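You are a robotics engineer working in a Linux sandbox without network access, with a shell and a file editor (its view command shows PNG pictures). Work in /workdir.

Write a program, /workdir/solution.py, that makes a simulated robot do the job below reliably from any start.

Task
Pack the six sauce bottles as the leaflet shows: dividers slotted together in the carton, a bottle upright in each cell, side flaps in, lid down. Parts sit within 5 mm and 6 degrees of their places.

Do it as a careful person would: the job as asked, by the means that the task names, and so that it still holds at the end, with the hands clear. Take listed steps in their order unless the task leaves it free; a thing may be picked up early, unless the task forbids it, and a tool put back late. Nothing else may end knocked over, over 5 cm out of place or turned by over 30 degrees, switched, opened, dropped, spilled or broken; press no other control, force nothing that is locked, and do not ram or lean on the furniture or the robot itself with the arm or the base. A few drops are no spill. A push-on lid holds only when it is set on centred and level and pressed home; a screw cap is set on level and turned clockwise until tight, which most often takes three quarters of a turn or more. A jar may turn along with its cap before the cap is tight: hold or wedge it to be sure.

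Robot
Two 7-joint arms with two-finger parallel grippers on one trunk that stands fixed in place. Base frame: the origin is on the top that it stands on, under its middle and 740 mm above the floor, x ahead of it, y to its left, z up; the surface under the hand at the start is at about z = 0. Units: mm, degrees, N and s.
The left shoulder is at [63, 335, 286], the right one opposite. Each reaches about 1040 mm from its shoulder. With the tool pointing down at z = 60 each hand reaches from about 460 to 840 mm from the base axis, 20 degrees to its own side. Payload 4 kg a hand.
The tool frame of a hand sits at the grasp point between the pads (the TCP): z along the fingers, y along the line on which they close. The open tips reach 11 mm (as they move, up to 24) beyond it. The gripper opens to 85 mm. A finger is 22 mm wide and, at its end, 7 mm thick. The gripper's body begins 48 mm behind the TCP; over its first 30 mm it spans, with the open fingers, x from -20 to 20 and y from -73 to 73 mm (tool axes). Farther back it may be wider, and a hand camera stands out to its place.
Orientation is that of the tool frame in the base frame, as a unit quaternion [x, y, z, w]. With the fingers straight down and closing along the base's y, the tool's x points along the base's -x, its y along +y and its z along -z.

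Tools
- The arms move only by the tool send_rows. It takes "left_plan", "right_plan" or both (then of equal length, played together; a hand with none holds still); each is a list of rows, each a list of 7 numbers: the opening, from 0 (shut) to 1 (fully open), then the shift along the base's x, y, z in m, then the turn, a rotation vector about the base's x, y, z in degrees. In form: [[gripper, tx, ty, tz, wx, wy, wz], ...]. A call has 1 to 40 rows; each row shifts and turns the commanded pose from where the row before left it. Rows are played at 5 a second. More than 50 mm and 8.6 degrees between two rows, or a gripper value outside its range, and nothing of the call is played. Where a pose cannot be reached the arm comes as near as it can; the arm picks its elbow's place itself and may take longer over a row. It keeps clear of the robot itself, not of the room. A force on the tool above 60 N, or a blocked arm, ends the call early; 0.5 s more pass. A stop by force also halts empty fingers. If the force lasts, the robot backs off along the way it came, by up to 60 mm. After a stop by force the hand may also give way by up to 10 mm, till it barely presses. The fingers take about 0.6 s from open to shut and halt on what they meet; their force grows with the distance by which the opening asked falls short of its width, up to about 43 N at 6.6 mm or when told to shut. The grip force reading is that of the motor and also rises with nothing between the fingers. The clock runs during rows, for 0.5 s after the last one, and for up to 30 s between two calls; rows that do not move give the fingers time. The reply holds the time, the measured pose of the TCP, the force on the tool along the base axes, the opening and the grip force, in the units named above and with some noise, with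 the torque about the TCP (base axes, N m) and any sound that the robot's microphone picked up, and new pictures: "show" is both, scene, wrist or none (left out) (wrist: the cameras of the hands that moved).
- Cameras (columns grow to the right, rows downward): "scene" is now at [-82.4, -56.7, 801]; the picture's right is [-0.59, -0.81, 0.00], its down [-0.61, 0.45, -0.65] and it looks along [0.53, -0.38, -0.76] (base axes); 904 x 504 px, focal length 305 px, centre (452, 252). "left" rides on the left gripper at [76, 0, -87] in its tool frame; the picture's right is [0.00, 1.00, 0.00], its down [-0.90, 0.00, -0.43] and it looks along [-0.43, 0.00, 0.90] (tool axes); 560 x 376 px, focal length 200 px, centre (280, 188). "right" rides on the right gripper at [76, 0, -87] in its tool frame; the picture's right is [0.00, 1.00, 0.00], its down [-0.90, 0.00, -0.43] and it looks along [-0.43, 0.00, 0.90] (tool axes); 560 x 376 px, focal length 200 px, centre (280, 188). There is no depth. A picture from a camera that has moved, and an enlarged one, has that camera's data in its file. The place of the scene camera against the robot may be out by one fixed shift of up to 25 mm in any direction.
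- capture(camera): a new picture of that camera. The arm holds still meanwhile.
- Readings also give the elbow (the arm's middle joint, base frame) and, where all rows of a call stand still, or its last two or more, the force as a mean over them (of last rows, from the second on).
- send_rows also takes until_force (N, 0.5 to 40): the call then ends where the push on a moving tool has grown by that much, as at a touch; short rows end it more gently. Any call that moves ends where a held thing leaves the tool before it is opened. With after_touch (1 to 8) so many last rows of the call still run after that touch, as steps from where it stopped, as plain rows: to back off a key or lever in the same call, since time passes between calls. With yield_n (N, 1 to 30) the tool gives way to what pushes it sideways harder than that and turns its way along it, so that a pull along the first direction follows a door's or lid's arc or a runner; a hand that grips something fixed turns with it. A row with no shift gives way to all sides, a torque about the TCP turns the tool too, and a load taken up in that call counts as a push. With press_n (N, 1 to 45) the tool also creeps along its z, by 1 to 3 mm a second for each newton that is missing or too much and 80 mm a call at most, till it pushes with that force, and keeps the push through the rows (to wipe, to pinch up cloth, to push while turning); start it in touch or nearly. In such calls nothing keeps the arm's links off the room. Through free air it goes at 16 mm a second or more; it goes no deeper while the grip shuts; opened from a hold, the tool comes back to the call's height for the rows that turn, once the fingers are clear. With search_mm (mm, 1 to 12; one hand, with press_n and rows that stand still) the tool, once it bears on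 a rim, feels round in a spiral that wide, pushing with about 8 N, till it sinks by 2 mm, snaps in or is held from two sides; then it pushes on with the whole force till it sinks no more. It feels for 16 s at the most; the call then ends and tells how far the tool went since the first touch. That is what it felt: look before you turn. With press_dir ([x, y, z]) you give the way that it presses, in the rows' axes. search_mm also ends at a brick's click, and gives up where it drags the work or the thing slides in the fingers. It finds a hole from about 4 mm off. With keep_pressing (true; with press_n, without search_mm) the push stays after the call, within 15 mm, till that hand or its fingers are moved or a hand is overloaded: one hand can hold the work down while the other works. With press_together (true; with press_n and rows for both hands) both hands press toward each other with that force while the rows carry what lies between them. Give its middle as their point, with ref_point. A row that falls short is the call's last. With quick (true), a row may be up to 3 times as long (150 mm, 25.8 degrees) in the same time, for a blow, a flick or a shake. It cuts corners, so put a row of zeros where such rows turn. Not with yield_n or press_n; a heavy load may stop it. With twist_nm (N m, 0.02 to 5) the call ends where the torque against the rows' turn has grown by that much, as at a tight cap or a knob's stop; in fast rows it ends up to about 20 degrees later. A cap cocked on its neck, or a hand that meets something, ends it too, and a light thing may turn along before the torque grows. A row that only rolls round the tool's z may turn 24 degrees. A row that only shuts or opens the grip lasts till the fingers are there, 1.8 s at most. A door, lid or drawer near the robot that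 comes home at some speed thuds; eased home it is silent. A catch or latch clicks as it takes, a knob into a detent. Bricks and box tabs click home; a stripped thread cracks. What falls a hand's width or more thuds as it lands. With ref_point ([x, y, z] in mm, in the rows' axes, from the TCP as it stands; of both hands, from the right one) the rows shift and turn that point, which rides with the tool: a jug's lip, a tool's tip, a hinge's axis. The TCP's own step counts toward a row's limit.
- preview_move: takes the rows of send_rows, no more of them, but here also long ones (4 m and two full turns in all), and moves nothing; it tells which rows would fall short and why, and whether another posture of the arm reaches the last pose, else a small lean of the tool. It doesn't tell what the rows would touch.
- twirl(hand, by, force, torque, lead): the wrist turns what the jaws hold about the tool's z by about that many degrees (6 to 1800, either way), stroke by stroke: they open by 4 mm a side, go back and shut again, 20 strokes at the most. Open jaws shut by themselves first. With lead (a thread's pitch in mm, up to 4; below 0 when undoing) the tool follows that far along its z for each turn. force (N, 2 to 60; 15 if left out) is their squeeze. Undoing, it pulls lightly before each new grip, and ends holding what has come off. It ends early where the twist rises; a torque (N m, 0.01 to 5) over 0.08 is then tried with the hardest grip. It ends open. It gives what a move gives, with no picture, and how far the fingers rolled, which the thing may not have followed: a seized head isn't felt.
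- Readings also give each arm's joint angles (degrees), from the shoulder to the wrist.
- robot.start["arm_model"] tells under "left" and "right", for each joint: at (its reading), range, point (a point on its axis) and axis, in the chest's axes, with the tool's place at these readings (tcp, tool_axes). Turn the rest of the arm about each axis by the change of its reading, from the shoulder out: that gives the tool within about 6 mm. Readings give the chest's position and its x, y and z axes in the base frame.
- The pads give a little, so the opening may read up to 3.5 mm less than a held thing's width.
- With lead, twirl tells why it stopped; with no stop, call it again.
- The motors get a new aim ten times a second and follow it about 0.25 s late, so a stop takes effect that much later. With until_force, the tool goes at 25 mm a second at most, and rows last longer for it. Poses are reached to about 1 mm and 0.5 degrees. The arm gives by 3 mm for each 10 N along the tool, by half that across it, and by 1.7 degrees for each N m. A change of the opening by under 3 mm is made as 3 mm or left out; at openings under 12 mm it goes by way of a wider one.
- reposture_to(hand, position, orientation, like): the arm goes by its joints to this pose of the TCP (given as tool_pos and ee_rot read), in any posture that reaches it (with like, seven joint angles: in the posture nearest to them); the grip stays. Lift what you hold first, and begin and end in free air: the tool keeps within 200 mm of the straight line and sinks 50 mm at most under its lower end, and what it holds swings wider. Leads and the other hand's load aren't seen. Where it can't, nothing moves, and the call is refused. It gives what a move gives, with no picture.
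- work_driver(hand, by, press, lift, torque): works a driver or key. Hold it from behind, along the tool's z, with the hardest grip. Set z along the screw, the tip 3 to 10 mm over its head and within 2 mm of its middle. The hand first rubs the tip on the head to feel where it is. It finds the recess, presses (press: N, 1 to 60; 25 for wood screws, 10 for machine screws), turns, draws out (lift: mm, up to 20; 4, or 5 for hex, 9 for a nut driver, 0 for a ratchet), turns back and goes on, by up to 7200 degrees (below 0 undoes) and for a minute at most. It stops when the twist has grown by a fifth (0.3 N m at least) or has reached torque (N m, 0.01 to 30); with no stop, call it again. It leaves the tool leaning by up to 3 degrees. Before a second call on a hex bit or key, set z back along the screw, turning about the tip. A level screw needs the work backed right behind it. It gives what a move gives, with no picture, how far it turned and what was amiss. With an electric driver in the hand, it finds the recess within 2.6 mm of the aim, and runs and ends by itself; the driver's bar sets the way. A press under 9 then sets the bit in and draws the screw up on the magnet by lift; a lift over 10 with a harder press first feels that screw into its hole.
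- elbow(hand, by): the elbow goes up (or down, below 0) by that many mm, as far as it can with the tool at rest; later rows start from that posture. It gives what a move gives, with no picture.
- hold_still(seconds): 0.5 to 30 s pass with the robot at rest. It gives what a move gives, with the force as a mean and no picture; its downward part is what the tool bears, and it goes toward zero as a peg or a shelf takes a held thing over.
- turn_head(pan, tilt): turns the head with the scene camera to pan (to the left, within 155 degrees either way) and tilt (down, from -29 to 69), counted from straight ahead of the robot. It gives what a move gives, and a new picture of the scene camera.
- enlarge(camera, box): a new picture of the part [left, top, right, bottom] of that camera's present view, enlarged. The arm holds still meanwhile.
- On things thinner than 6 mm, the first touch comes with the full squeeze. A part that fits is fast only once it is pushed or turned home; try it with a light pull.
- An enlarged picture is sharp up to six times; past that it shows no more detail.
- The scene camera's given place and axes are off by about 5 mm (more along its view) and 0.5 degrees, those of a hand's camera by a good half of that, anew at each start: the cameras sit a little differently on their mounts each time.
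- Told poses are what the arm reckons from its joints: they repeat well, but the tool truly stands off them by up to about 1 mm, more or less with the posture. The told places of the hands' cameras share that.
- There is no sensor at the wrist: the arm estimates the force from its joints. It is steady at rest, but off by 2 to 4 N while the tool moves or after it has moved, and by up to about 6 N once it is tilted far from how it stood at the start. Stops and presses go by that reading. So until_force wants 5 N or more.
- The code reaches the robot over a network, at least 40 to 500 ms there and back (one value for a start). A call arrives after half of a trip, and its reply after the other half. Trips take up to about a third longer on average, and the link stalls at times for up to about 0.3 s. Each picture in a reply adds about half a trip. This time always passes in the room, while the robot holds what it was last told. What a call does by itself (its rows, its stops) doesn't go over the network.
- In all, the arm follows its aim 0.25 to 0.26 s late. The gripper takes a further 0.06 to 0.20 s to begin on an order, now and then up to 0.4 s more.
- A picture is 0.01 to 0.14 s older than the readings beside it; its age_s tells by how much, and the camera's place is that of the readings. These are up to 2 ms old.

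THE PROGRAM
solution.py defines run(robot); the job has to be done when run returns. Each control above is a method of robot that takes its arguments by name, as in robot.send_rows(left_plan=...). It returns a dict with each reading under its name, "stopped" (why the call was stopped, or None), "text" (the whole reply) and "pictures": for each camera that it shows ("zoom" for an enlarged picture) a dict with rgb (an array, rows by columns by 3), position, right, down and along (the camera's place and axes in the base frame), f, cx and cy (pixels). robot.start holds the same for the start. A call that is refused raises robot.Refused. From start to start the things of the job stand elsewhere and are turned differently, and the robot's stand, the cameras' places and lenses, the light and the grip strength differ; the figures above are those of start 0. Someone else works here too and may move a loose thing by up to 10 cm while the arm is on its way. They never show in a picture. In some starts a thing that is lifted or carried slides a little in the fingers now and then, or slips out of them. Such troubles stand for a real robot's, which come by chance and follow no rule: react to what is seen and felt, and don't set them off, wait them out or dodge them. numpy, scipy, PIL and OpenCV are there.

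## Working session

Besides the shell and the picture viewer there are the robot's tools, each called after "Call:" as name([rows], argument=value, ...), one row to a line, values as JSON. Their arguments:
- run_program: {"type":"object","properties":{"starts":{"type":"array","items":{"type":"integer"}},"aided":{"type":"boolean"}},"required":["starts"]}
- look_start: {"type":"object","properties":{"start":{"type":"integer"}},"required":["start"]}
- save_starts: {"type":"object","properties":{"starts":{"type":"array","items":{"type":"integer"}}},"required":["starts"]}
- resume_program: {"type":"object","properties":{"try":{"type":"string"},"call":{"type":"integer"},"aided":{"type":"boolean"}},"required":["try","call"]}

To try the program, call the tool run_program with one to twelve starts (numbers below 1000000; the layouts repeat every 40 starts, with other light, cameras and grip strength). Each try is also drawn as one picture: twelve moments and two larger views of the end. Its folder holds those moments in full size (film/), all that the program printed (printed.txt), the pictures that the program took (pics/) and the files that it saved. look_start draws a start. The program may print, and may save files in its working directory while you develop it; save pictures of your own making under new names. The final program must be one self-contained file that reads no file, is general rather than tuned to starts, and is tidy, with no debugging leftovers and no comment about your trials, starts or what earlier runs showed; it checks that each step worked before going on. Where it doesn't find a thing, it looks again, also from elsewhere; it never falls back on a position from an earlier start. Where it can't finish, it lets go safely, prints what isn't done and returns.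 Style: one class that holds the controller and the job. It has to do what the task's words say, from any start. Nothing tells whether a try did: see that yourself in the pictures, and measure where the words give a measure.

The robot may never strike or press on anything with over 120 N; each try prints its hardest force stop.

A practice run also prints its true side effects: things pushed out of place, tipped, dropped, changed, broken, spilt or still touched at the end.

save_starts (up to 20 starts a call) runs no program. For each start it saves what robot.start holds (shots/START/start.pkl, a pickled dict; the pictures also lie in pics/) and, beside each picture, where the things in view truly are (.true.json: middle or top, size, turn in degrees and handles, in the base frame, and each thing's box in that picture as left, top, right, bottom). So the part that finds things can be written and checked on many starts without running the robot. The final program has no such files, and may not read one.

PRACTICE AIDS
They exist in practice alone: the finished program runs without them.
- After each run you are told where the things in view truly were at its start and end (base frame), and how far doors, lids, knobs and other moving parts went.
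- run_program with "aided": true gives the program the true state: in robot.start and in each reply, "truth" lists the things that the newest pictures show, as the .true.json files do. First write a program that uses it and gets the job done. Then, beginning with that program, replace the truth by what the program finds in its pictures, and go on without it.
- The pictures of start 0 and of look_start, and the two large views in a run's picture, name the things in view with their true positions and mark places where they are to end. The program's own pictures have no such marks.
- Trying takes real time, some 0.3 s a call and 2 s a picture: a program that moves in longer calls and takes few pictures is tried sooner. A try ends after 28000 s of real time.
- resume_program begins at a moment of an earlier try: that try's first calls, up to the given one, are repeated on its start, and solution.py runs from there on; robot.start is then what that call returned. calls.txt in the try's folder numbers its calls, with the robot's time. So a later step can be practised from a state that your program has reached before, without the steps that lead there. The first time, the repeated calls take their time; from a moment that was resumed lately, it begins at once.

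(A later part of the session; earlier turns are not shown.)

View /workdir/dev/m6.png

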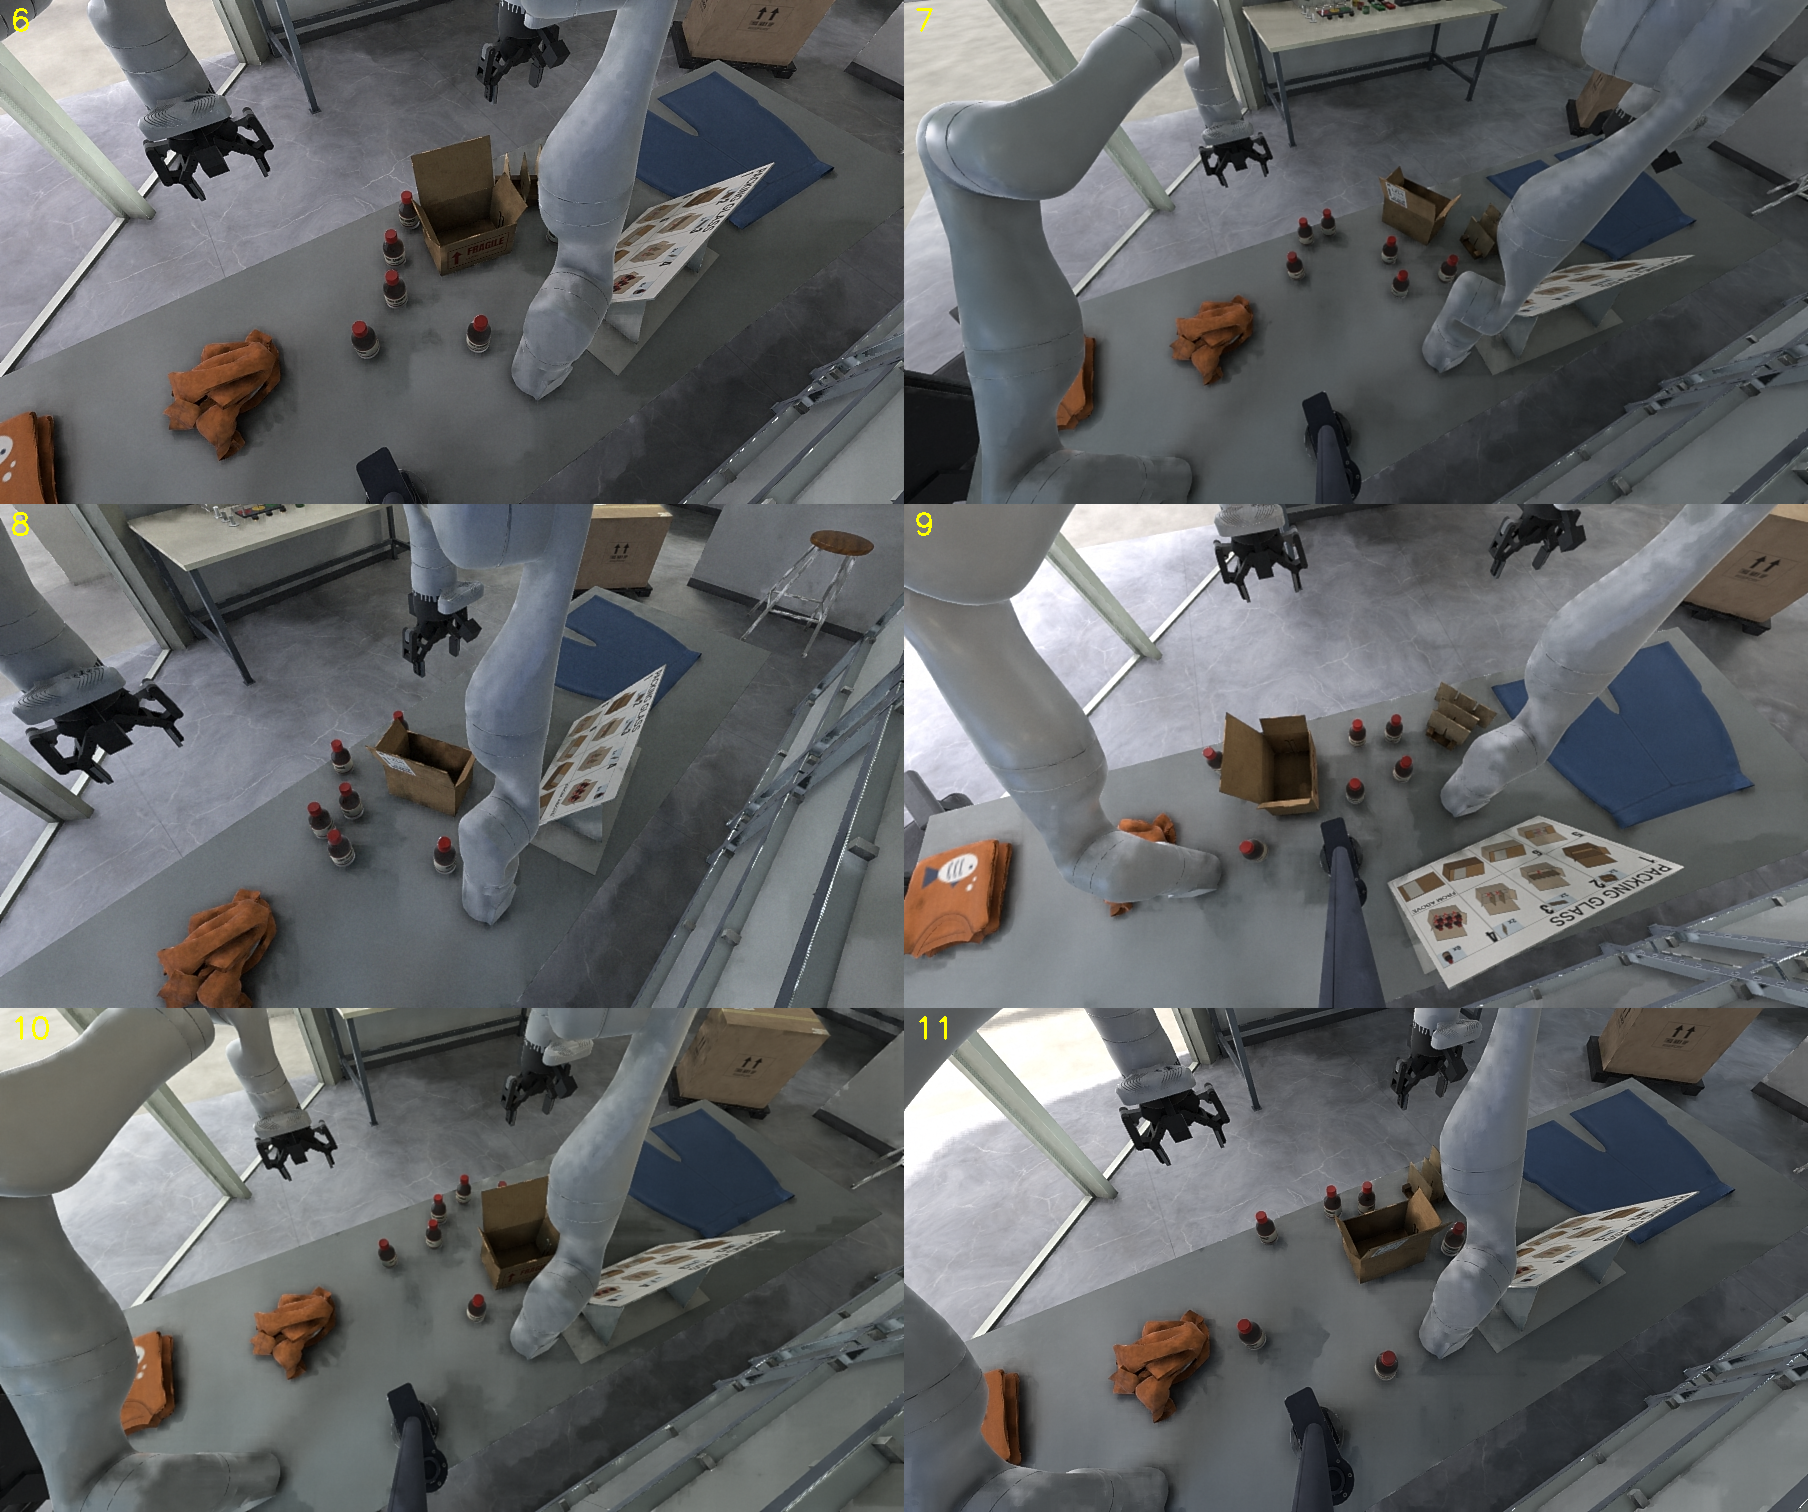

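View /workdir/dev/m18.png

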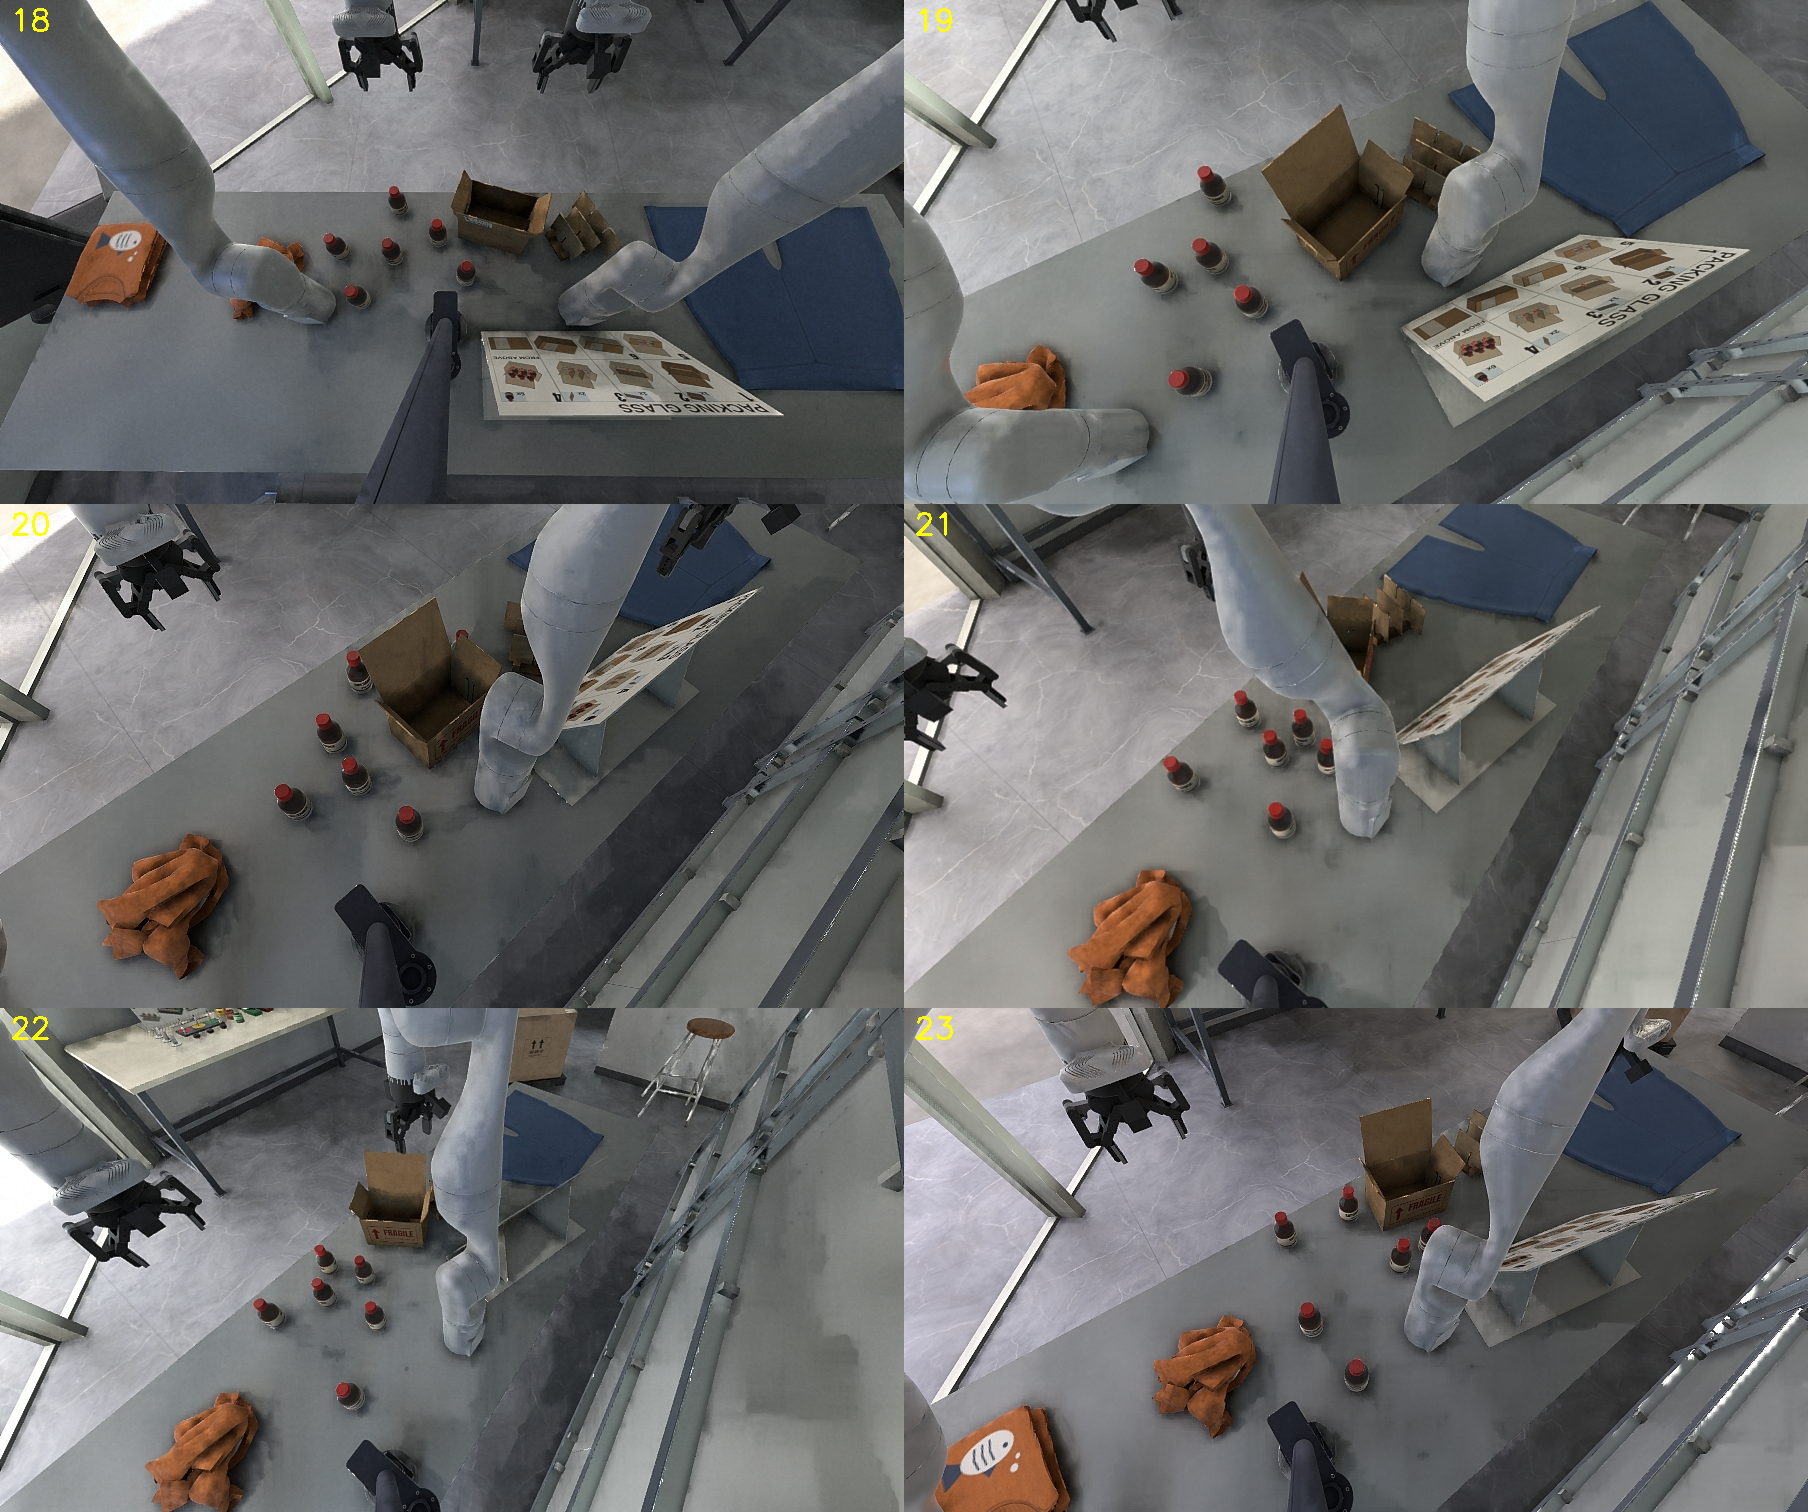

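```bash
cd /workdir; cat > dev/base.py <<'E'
import numpy as np, pickle, cv2, time
from scipy.spatial.transform import Rotation as Rot
def unit(v):
    v=np.asarray(v,float); return v/np.linalg.norm(v)
def down(yaw,tilt=0):
    # tool x points along yaw; tilt>0 swings fingertips toward tool x
    R=Rot.from_euler('z',yaw,degrees=True)*Rot.from_matrix(np.diag([1.,-1,-1]))
    return R*Rot.from_euler('y',tilt,degrees=True)
class B:
    def __init__(s,robot):
        s.r=robot; s.last=robot.start; s.g={h:min(1,robot.start[h+'_width']/85) for h in('left','right')}; s.n=0
    def pose(s,h): return np.array(s.last[h+'_tool_pos']),Rot.from_quat(s.last[h+'_ee_rot'])
    def go(s,h,p=None,R=None,g=None,step=45,hold=0,**k):
        p0,R0=s.pose(h)
        p=p0 if p is None else np.array(p,float); R=R0 if R is None else R
        if g is not None: s.g[h]=g
        w=(R*R0.inv()).as_rotvec(degrees=True); d=p-p0
        n=int(max(1,np.ceil(np.linalg.norm(d)/step),np.ceil(np.linalg.norm(w)/8)))
        rows=[[s.g[h],*(d/n/1000),*(w/n)]]*n+[[s.g[h],0,0,0,0,0,0]]*hold
        rows=[[float(x) for x in r] for r in rows]
        for i in range(0,len(rows),40):
            s.last=s.r.send_rows(**{h+'_plan':rows[i:i+40]},**k)
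            if s.last['stopped']: break
        L=s.last
        print('go',h,np.round(p,1),'->',L[h+'_tool_pos'],'rerr %.1f'%np.degrees((s.pose(h)[1]*R.inv()).magnitude()),'F',L[h+'_wrist_force'],'w',L[h+'_width'],L[h+'_gripper_force'],'q',L[h+'_joint angles'],'t',L['t'],L['stopped'],[ (k,v) for k,v in L.items() if k not in s.r.start])
        return L
    def look(s,h,target,yaw,pitch,dist):
        # camera looks horizontally toward yaw, pitch below the horizon
        R=down(yaw+180,-(90-pitch-25.4))
        al=R.apply([-.43,0,.903]); c=np.array(target)-dist*al
        return c-R.apply([76,0,-87]),R
    def snap(s,cam,name,box=None):
        r=s.r.capture(camera=cam) if box is None else s.r.enlarge(camera=cam,box=box)
        p=list(r['pictures'].values())[0]
        cv2.imwrite(name+'.png',p['rgb'][:,:,::-1]); pickle.dump(r,open(name+'.pkl','wb'))
        print(name,p['rgb'].shape,p['f'],p['cx'],p['cy'],r.get('t'))
        return r
E
cat dev/base.py - > solution.py <<'E'
def run(robot):
    b=B(robot); h='right'
    print([a for a in dir(robot) if not a.startswith('_')])
    b.go('left',[400,250,350])
    r=b.go(h,[400,-660,380])
    print(r['text'])
    p,R=b.look(h,[98,-732,150],195,40,380)
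    print(p)
    b.go(h,[420,-660,330],down(90))
    b.go(h,p,R)
    b.snap(h,'leaf'); r=b.snap(h,'leafz',[140,90,420,290]); print(r['text'])
    b.snap(h,'leafz1',[160,110,290,200]);b.snap(h,'leafz2',[270,110,400,200])
    b.snap(h,'leafz3',[160,180,290,280]);b.snap(h,'leafz4',[270,180,400,280])
    b.go(h,[420,-660,330],down(90))
    p,R=b.look(h,[356,-713,60],-61,60,280)
    b.go(h,p+[0,0,80],R);b.go(h,p,R)
    b.snap(h,'div'); b.snap(h,'divz',[190,120,370,250]); b.snap(h,'full',[0,0,560,376])
    b.go(h,p+[0,0,150],R)
    p,R=b.look(h,[350,-521,110],174,70,280)
    b.go(h,p+[0,0,80],R);b.go(h,p,R)
    b.snap(h,'cart'); b.snap(h,'cartz',[160,60,400,260])
    p,R=b.look(h,[453,-231,50],90,30,250)
    b.go(h,[450,-450,330],R)
    r=robot.preview_move(right_plan=[[1,0.6,0,0,0,0,0],[1,-0.6,0,0,0,0,300]]); print(r)
    r=robot.preview_move(right_plan=[[1,0.01,0,0,0,0,0]]); print(r)
    h='left'
    p,R=b.look(h,[453,-231,50],-90,25,200)
    print(p)
    b.go(h,p+[0,0,200],R);b.go(h,p+[0,0,50],R)
    b.snap(h,'bot'); b.snap(h,'botz',[190,150,370,300])
E
```

```text
(no output)
```

Call:
run_program(starts=[0], aided=true)

```text
start 0: the program ran to its end; ended at 32 s after 28 calls; force stops 0; side effects: none; picture: runs/004_start0/film.png
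truly, at the start (base frame, mm): bottle carton middle [350.0, -521.0, 57.0], turned 84.0 degrees; long divider middle [378.0, -753.0, 50.0], turned -151.0 degrees; short divider middle [356.0, -713.0, 50.0], turned -151.0 degrees; short divider middle [334.0, -674.0, 50.0], turned -151.0 degrees; sauce bottle middle [506.0, -402.0, 52.0], turned -105.0 degrees; sauce bottle middle [458.0, -301.0, 52.0], turned 161.0 degrees; sauce bottle middle [363.0, -368.0, 52.0], turned -24.0 degrees; sauce bottle middle [147.0, -417.0, 52.0], turned 158.0 degrees; sauce bottle middle [505.0, -559.0, 52.0], turned -124.0 degrees; sauce bottle middle [453.0, -231.0, 52.0], turned 1.0 degrees; bottle carton lid middle [271.0, -512.0, 169.0], turned to 112.0 degrees (shut 0.0, open 170.0); bottle carton first side flap middle [339.0, -618.0, 132.0], turned to 118.0 degrees (shut 0.0, open 170.0); leaflet middle [98.0, -732.0, 133.0], turned 105.0 degrees; orange t-shirt middle [340.0, 86.0, 28.0], its own corners (two of the hem, then the upper outer ends) [[403.0, 68.0, 2.0], [374.0, 155.0, 2.0], [344.0, 182.0, 1.0], [384.0, 4.0, 1.0]], the middle of its top edge [240.0, 107.0, 2.0], 20% lying open; bottle carton second side flap middle [361.0, -424.0, 132.0], turned to 118.0 degrees (shut 0.0, open 170.0); divider rest middle [356.0, -713.0, 12.0], turned 119.0 degrees
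truly, at the end (base frame, mm): bottle carton middle [350.0, -521.0, 57.0], turned 84.0 degrees; long divider middle [378.0, -753.0, 50.0], turned -151.0 degrees; short divider middle [356.0, -713.0, 50.0], turned -151.0 degrees; short divider middle [334.0, -674.0, 50.0], turned -151.0 degrees; sauce bottle middle [506.0, -402.0, 52.0], turned -105.0 degrees; sauce bottle middle [458.0, -301.0, 52.0], turned 161.0 degrees; sauce bottle middle [363.0, -368.0, 52.0], turned -24.0 degrees; sauce bottle middle [147.0, -417.0, 52.0], turned 158.0 degrees; sauce bottle middle [505.0, -559.0, 52.0], turned -124.0 degrees; sauce bottle middle [453.0, -231.0, 52.0], turned 1.0 degrees; bottle carton first side flap middle [339.0, -618.0, 132.0], turned to 118.0 degrees (shut 0.0, open 170.0); bottle carton lid middle [271.0, -512.0, 169.0], turned to 112.0 degrees (shut 0.0, open 170.0); bottle carton second side flap middle [361.0, -424.0, 132.0], turned to 118.0 degrees (shut 0.0, open 170.0); divider rest middle [356.0, -713.0, 12.0], turned 119.0 degrees; leaflet middle [98.0, -732.0, 133.0], turned 105.0 degrees; orange t-shirt middle [340.0, 86.0, 28.0], its own corners (two of the hem, then the upper outer ends) [[403.0, 68.0, 2.0], [374.0, 155.0, 2.0], [344.0, 182.0, 1.0], [384.0, 4.0, 1.0]], the middle of its top edge [240.0, 107.0, 2.0], 20% lying open
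truly, parts that move: bottle carton lid turns from 0 (shut) to 170 (open) degrees: 112 at the start, 112 to 112 on the way, 112 at the end; bottle carton first side flap turns from 0 (shut) to 170 (open) degrees: 118 at the start, 118 to 118 on the way, 118 at the end; bottle carton second side flap turns from 0 (shut) to 170 (open) degrees: 118 at the start, 118 to 118 on the way, 118 at the end
.0, 'tilt': 0, 'foot_top_z': [0.0, 104.0]}, {'name': 'sauce bottle', 'centre': [147.0, -417.0, 52.0], 'size': [47.0, 47.0, 104.0], 'yaw': 158.0, 'tilt': 0, 'foot_top_z': [0.0, 104.0]}, {'name': 'sauce bottle', 'centre': [505.0, -559.0, 52.0], 'size': [47.0, 47.0, 104.0], 'yaw': -124.0, 'tilt': 0, 'foot_top_z': [0.0, 104.0]}, {'name': 'sauce bottle', 'centre': [453.0, -231.0, 52.0], 'size': [47.0, 47.0, 104.0], 'yaw': 1.0, 'tilt': 0, 'foot_top_z': [0.0, 104.0]}, {'name': 'bottle carton first side flap', 'centre': [339.0, -618.0, 132.0], 'handles': [[338.0, -628.0, 148.0]], 'moves': 'turns', 'axis': [0.99, -0.11, 0.0], 'pivot': [341.0, -608.0, 113.0], 'now': 118.0, 'shut_open': [0.0, 170.0]}, {'name': 'bottle carton lid', 'centre': [271.0, -512.0, 169.0], 'handles': [[250.0, -510.0, 217.0]], 'moves': 'turns', 'axis': [-0.11, -0.99, 0.0], 'pivot': [293.0, -515.0, 116.0], 'now': 112.0, 'shut_open': [0.0, 170.0]}, {'name': 'bottle carton second side flap', 'centre': [361.0, -424.0, 132.0], 'handles': [[362.0, -414.0, 148.0]], 'moves': 'turns', 'axis': [-0.99, 0.11, 0.0], 'pivot': [360.0, -435.0, 113.0], 'now': 118.0, 'shut_open': [0.0, 170.0]}, {'name': 'orange t-shirt', 'centre': [340.0, 86.0, 28.0], 'corners': [[431.0, 8.0, 13.0], [356.0, 197.0, 11.0], [223.0, 134.0, 8.0], [335.0, -14.0, 38.0]], 'top_z': 73.0, 'own_corners': [[403.0, 68.0, 2.0], [374.0, 155.0, 2.0], [344.0, 182.0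, 1.0], [384.0, 4.0, 1.0]], 'lies_open': 0.2, 'neck': [240.0, 107.0, 2.0]}, {'name': 'divider rest', 'centre': [356.0, -713.0, 12.0], 'size': [140.0, 86.0, 24.0], 'yaw': 119.0, 'tilt': 0, 'foot_top_z': [0.0, 24.0]}, {'name': 'leaflet', 'centre': [98.0, -732.0, 133.0], 'size': [420.0, 193.0, 265.0], 'yaw': 105.0, 'tilt': 0, 'foot_top_z': [0.0, 265.0]}], 'pictures': {}}
[ 453.         -163.63198213  115.74579963]
go left [ 453.  -163.6  315.7] -> [452.1, -162.5, 314.1] rerr 0.8 F [3.8, -1.3, -0.3] w 85.2 0.0 q [9.9, 81.8, -128.3, 81.2, 90.4, 89.6, 175.4] t 29.3 None [("left joints allow a turn about the tool's z of", [0.0, -350.0])]
go left [ 453.  -163.6  165.7] -> [451.5, -161.7, 314.5] rerr 0.9 F [4.2, -1.2, -1.5] w 85.2 0.0 q [9.8, 81.7, -128.3, 81.5, 90.3, 89.6, 175.1] t 30.9 None [('left hand out of reach, approached as far as the arm can', 'row 1 (row 1: joint 7 at its end (1 is at the shoulder); short by 36.0 mm and 1.0 degrees)'), ("left joints allow a turn about the tool's z of", [0.0, -350.0])]
bot (376, 560, 3) 200.0 280.0 188.0 None
botz (376, 560, 3) 501.2 280.0 95.3 None
```

```bash
cd /workdir; ls runs/004_start0 runs/004_start0/*/; cut -c1-420 runs/004_start0/printed.txt; cat runs/004_start0/calls.txt | cut -c1-200
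```

```text
runs/004_start0:
bot.pkl
bot.png
botz.pkl
botz.png
calls.txt
cart.pkl
cart.png
cartz.pkl
cartz.png
div.pkl
div.png
divz.pkl
divz.png
film
film.png
full.pkl
full.png
leaf.pkl
leaf.png
leafz.pkl
leafz.png
leafz1.pkl
leafz1.png
leafz2.pkl
leafz2.png
leafz3.pkl
leafz3.png
leafz4.pkl
leafz4.png
pics
printed.txt
solution.py

runs/004_start0/film/:
00_0s.png
01_6s.png
02_6s.png
03_11s.png
04_11s.png
05_16s.png
06_16s.png
07_21s.png
08_21s.png
09_29s.png
10_29s.png
11_32s.png

runs/004_start0/pics/:
000_left.json
000_left.png
000_right.json
000_right.png
000_scene.json
000_scene.png
007_right.json
007_right.png
008_zoom.json
008_zoom.png
009_zoom.json
009_zoom.png
010_zoom.json
010_zoom.png
011_zoom.json
011_zoom.png
012_zoom.json
012_zoom.png
017_right.json
017_right.png
018_zoom.json
018_zoom.png
019_zoom.json
019_zoom.png
023_right.json
023_right.png
025_zoom.json
025_zoom.png
032_left.json
032_left.png
033_zoom.json
033_zoom.png
['Refused', 'start']
go left [400. 250. 350.] -> [400.2, 249.0, 349.4] rerr 0.2 F [1.7, -0.9, -1.4] w 85.2 0.0 q [-17.9, 7.5, -35.5, 92.1, 4.3, 81.8, 162.1] t 3.0 None [("left joints allow a turn about the tool's z of", [10.0, -340.0])]
go right [ 400. -660.  380.] -> [399.0, -661.0, 381.0] rerr 0.1 F [1.2, -0.1, 0.1] w 85.2 0.1 q [-35.0, 22.3, 15.8, 65.5, -6.0, 92.9, -130.8] t 5.6 None [("right joints allow a turn about the tool's z of", [50.0, -350.0])]
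t: 5.6
left_tool_pos: [400.2, 249.1, 349.4]
left_ee_rot: [0.0, 1.0, -0.001, -0.001]
left_wrist_force: [1.8, -0.9, -1.4]
left_moment: [0.0, 0.03, 0.12]
left_width: 85.2
left_gripper_force: 0.1
left_joint angles: [-17.9, 7.5, -35.5, 92.1, 4.3, 81.8, 162.1]
left_elbow: [107.0, 352.1, 703.0]
right_tool_pos: [399.0, -661.0, 381.0]
right_ee_rot: [0.001, 1.0, 0.0, 0.001]
right_wrist_force: [1.2, -0.1, 0.1]
right_moment: [-0.05, 0.17, 0.04]
right_width: 85.2
right_gripper_force: 0.1
right_joint angles: [-35.0, 22.3, 15.8, 65.5, -6.0, 92.9, -130.8]
right_elbow: [189.1, -427.0, 675.0]
right joints allow a turn about the tool's z of: [50.0, -350.0]
chest position: [-0.1, -0.2, 285.6]
chest axes: [[1.0, 0.0, 0.0], [0.0, 1.0, 0.0], [0.0, 0.0, 1.0]]
head pan, tilt: [-36.2, 49.4]
[ 277.75241929 -683.83548441  346.50879573]
go right [ 420. -660.  330.] -> [419.1, -659.1, 331.0] rerr 4.3 F [-0.5, 0.2, 0.7] w 85.2 0.1 q [-5.1, 58.4, 111.9, 72.6, -63.0, 117.2, -175.0] t 9.0 None [('right hand out of reach, approached as far as the arm can', 'row 12 (row 12: joint 6, 7 at its end (1 is at the shoulder); short by 2.0 mm and 4.0 degrees)'), ("right joints allow a turn about the tool's z of", [0.0, -360.0])]
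go right [ 277.8 -683.8  346.5] -> [416.5, -659.2, 330.2] rerr 81.5 F [0.8, -0.4, 1.2] w 85.2 0.1 q [-5.1, 58.4, 111.9, 73.1, -62.7, 117.0, -175.6] t 10.6 None [('right hand out of reach, approached as far as the arm can', 'row 1 (row 1: joint 6, 7 at its end (1 is at the shoulder); short by 11.0 mm and 7.0 degrees)'), ("right joints allow a turn about the tool's z of", [0.0, -360.0])]
leaf (376, 560, 3) 200.0 280.0 188.0 None
leafz (376, 560, 3) 375.9 280.0 184.2 None
1.88 times; it has an f, cx and cy of its own
leafz1 (376, 560, 3) 835.4 509.8 325.9 None
leafz2 (376, 560, 3) 835.4 50.2 325.9 None
leafz3 (376, 560, 3) 751.9 486.8 30.1 None
leafz4 (376, 560, 3) 751.9 73.2 30.1 None
go right [ 420. -660.  330.] -> [416.4, -659.2, 330.1] rerr 3.2 F [-0.1, -0.9, 0.7] w 85.2 0.0 q [-5.3, 59.0, 112.9, 73.1, -63.4, 117.7, -175.2] t 13.3 None [('right hand out of reach, approached as far as the arm can', 'row 1 (row 1: joint 6, 7 at its end (1 is at the shoulder); short by 4.0 mm and 3.0 degrees)'), ("right joints allow a turn about the tool's z of", [0.0, -360.0])]
go right [ 328.1 -662.7  301.7] -> [327.6, -662.3, 300.7] rerr 0.3 F [1.7, -1.2, -0.3] w 85.2 0.1 q [1.0, 48.9, 107.3, 93.9, -50.5, 97.0, -138.1] t 14.8 None [("right joints allow a turn about the tool's z of", [50.0, -360.0])]
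go right [ 328.1 -662.7  221.7] -> [329.0, -662.8, 222.2] rerr 0.3 F [1.0, -1.1, 1.0] w 85.2 0.0 q [0.7, 55.1, 102.8, 103.2, -56.3, 89.2, -133.7] t 15.9 None [("right joints allow a turn about the tool's z of", [50.0, -360.0])]
div (376, 560, 3) 200.0 280.0 188.0 None
divz (376, 560, 3) 578.4 280.0 196.7 None
full (376, 560, 3) 200.0 280.0 188.0 None
go right [ 328.1 -662.7  371.7] -> [327.8, -663.1, 372.2] rerr 0.3 F [-0.3, -2.6, -0.4] w 85.2 0.0 q [0.2, 43.3, 108.2, 82.5, -46.0, 104.2, -144.0] t 18.1 None [("right joints allow a turn about the tool's z of", [40.0, -360.0])]
go right [ 378.4 -524.   359.3] -> [343.4, -618.9, 367.4] rerr 85.8 F [-0.9, -0.6, 0.4] w 85.2 0.2 q [1.1, 54.3, 123.6, 85.9, -54.3, 117.5, -175.4] t 20.0 None [('right hand out of reach, approached as far as the arm can', 'row 6 (row 6: joint 6, 7 at its end (1 is at the shoulder); short by 9.0 mm and 7.0 degrees)'), ("right joints allow a turn about the tool's z of", [0.0, -360.0])]
go right [ 378.4 -524.   279.3] -> [342.2, -618.4, 366.5] rerr 85.4 F [1.0, 0.4, 0.6] w 85.2 0.0 q [1.1, 54.4, 123.7, 86.3, -54.2, 117.4, -175.5] t 20.9 None [('right hand out of reach, approached as far as the arm can', 'row 1 (row 1: joint 6, 7 at its end (1 is at the shoulder); short by 11.0 mm and 7.0 degrees)'), ("right joints allow a turn about the tool's z of", [0.0, -360.0])]
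cart (376, 560, 3) 200.0 280.0 188.0 None
cartz (376, 560, 3) 375.9 280.0 240.6 None
go right [ 450. -450.  330.] -> [341.9, -617.9, 365.8] rerr 170.5 F [0.4, -0.7, 0.9] w 85.2 0.1 q [1.2, 54.4, 123.7, 86.5, -54.1, 117.3, -175.4] t 22.2 None [('right hand out of reach, approached as far as the arm can', 'row 1 (row 1: joint 6, 7 at its end (1 is at the shoulder); short by 9.0 mm and 7.0 degrees)'), ("right joints allow a turn about the tool's z of", [0.0, -360.0])]
{'stopped': None, 'text': 'right hand would fall short: row 1, 2 (row 1: joint 6, 7 at its end (1 is at the shoulder); short by 598.0 mm and 0.0 degrees; another posture of the arm reaches the last pose)', 'right hand would fall short': 'row 1, 2 (row 1: joint 6, 7 at its end (1 is at the shoulder); short by 598.0 mm and 0.0 degrees; another posture of the arm reaches the last pose)', 'truth': [{'name': 'bottle carto
{'stopped': None, 'text': 'right hand would fall short: row 1 (row 1: joint 6, 7 at its end (1 is at the shoulder); short by 8.0 mm and 0.0 degrees; another posture of the arm reaches the last pose)', 'right hand would fall short': 'row 1 (row 1: joint 6, 7 at its end (1 is at the shoulder); short by 8.0 mm and 0.0 degrees; another posture of the arm reaches the last pose)', 'truth': [{'name': 'bottle carton', 'centr
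[ 453.         -163.63198213  115.74579963]
go left [ 453.  -163.6  315.7] -> [452.1, -162.5, 314.1] rerr 0.8 F [3.8, -1.3, -0.3] w 85.2 0.0 q [9.9, 81.8, -128.3, 81.2, 90.4, 89.6, 175.4] t 29.3 None [("left joints allow a turn about the tool's z of", [0.0, -350.0])]
go left [ 453.  -163.6  165.7] -> [451.5, -161.7, 314.5] rerr 0.9 F [4.2, -1.2, -1.5] w 85.2 0.0 q [9.8, 81.7, -128.3, 81.5, 90.3, 89.6, 175.1] t 30.9 None [('left hand out of reach, approached as far as the arm can', 'row 1 (row 1: joint 7 at its end (1 is at the shoulder); short by 36.0 mm and 1.0 degrees)'), ("left joints allow a turn about the tool's z of", [0.0, -350.0])]
bot (376, 560, 3) 200.0 280.0 188.0 None
botz (376, 560, 3) 501.2 280.0 95.3 None
1 3.0 s send_rows
2 5.6 s send_rows
3 9.0 s send_rows
4 10.6 s send_rows
5 10.8 s capture
6 11.1 s enlarge
7 11.3 s enlarge
8 11.6 s enlarge
9 11.8 s enlarge
10 12.3 s enlarge
11 13.3 s send_rows
12 14.8 s send_rows
13 15.9 s send_rows
14 16.1 s capture
15 16.3 s enlarge
16 16.6 s enlarge
17 18.1 s send_rows
18 20.0 s send_rows
19 20.9 s send_rows
20 21.0 s capture
21 21.3 s enlarge
22 22.2 s send_rows
23 22.4 s preview_move
24 22.5 s preview_move
25 29.3 s send_rows
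26 30.9 s send_rows
27 31.1 s capture
28 31.4 s enlarge
```

View /workdir/runs/004_start0/film.png

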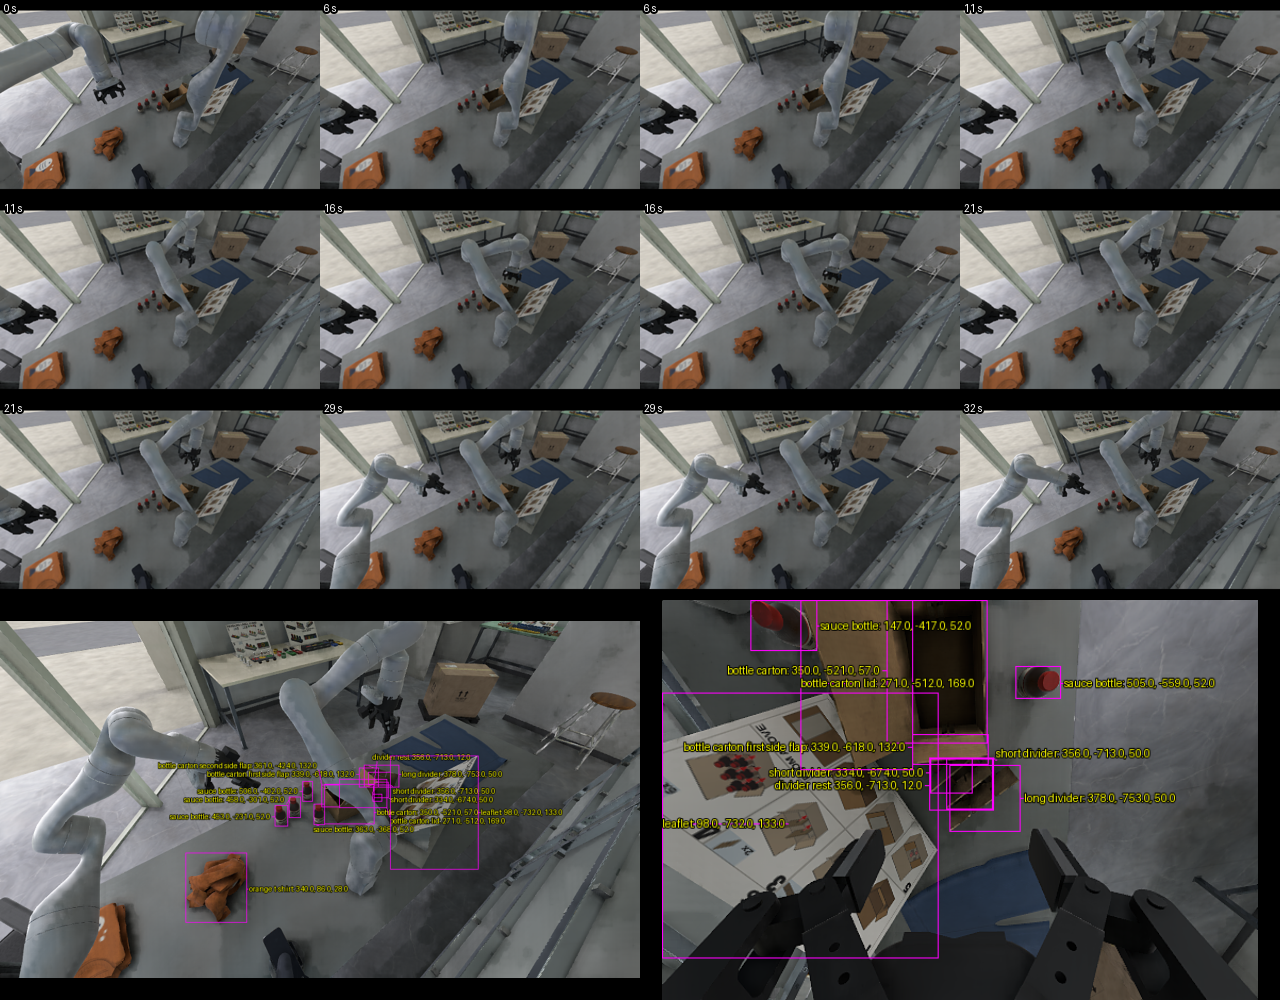

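```bash
cd /workdir; cat > dev/sheet.py <<'E'
import sys,cv2,numpy as np,os
out=sys.argv[1]; cols=int(sys.argv[2]); fs=sys.argv[3:]
ims=[]
for f in fs:
    im=cv2.imread(f)
    if ims and im.shape!=ims[0].shape:
        H,W=ims[0].shape[:2]; k=min(H/im.shape[0],W/im.shape[1]); r=cv2.resize(im,None,fx=k,fy=k,interpolation=cv2.INTER_AREA); im=np.zeros_like(ims[0]); im[:r.shape[0],:r.shape[1]]=r[:H,:W]
    g=float(os.environ.get('G',1))
    if g!=1: im=(255*(im/255.)**g).astype(np.uint8)
    cv2.putText(im,f[-28:-4],(5,15),0,.5,(0,255,255),1); ims.append(im)
while len(ims)%cols: ims.append(np.zeros_like(ims[0]))
M=np.vstack([np.hstack(ims[i:i+cols]) for i in range(0,len(ims),cols)])
k=float(os.environ.get('K',1))
if k!=1: M=cv2.resize(M,None,fx=k,fy=k,interpolation=cv2.INTER_AREA if k<1 else cv2.INTER_CUBIC)
cv2.imwrite(out,M)
E
cd runs/004_start0; G=0.7 python3 ../../dev/sheet.py ../../dev/o.png 3 div.png full.png divz.png cart.png bot.png botz.png
```

```text
(no output)
```

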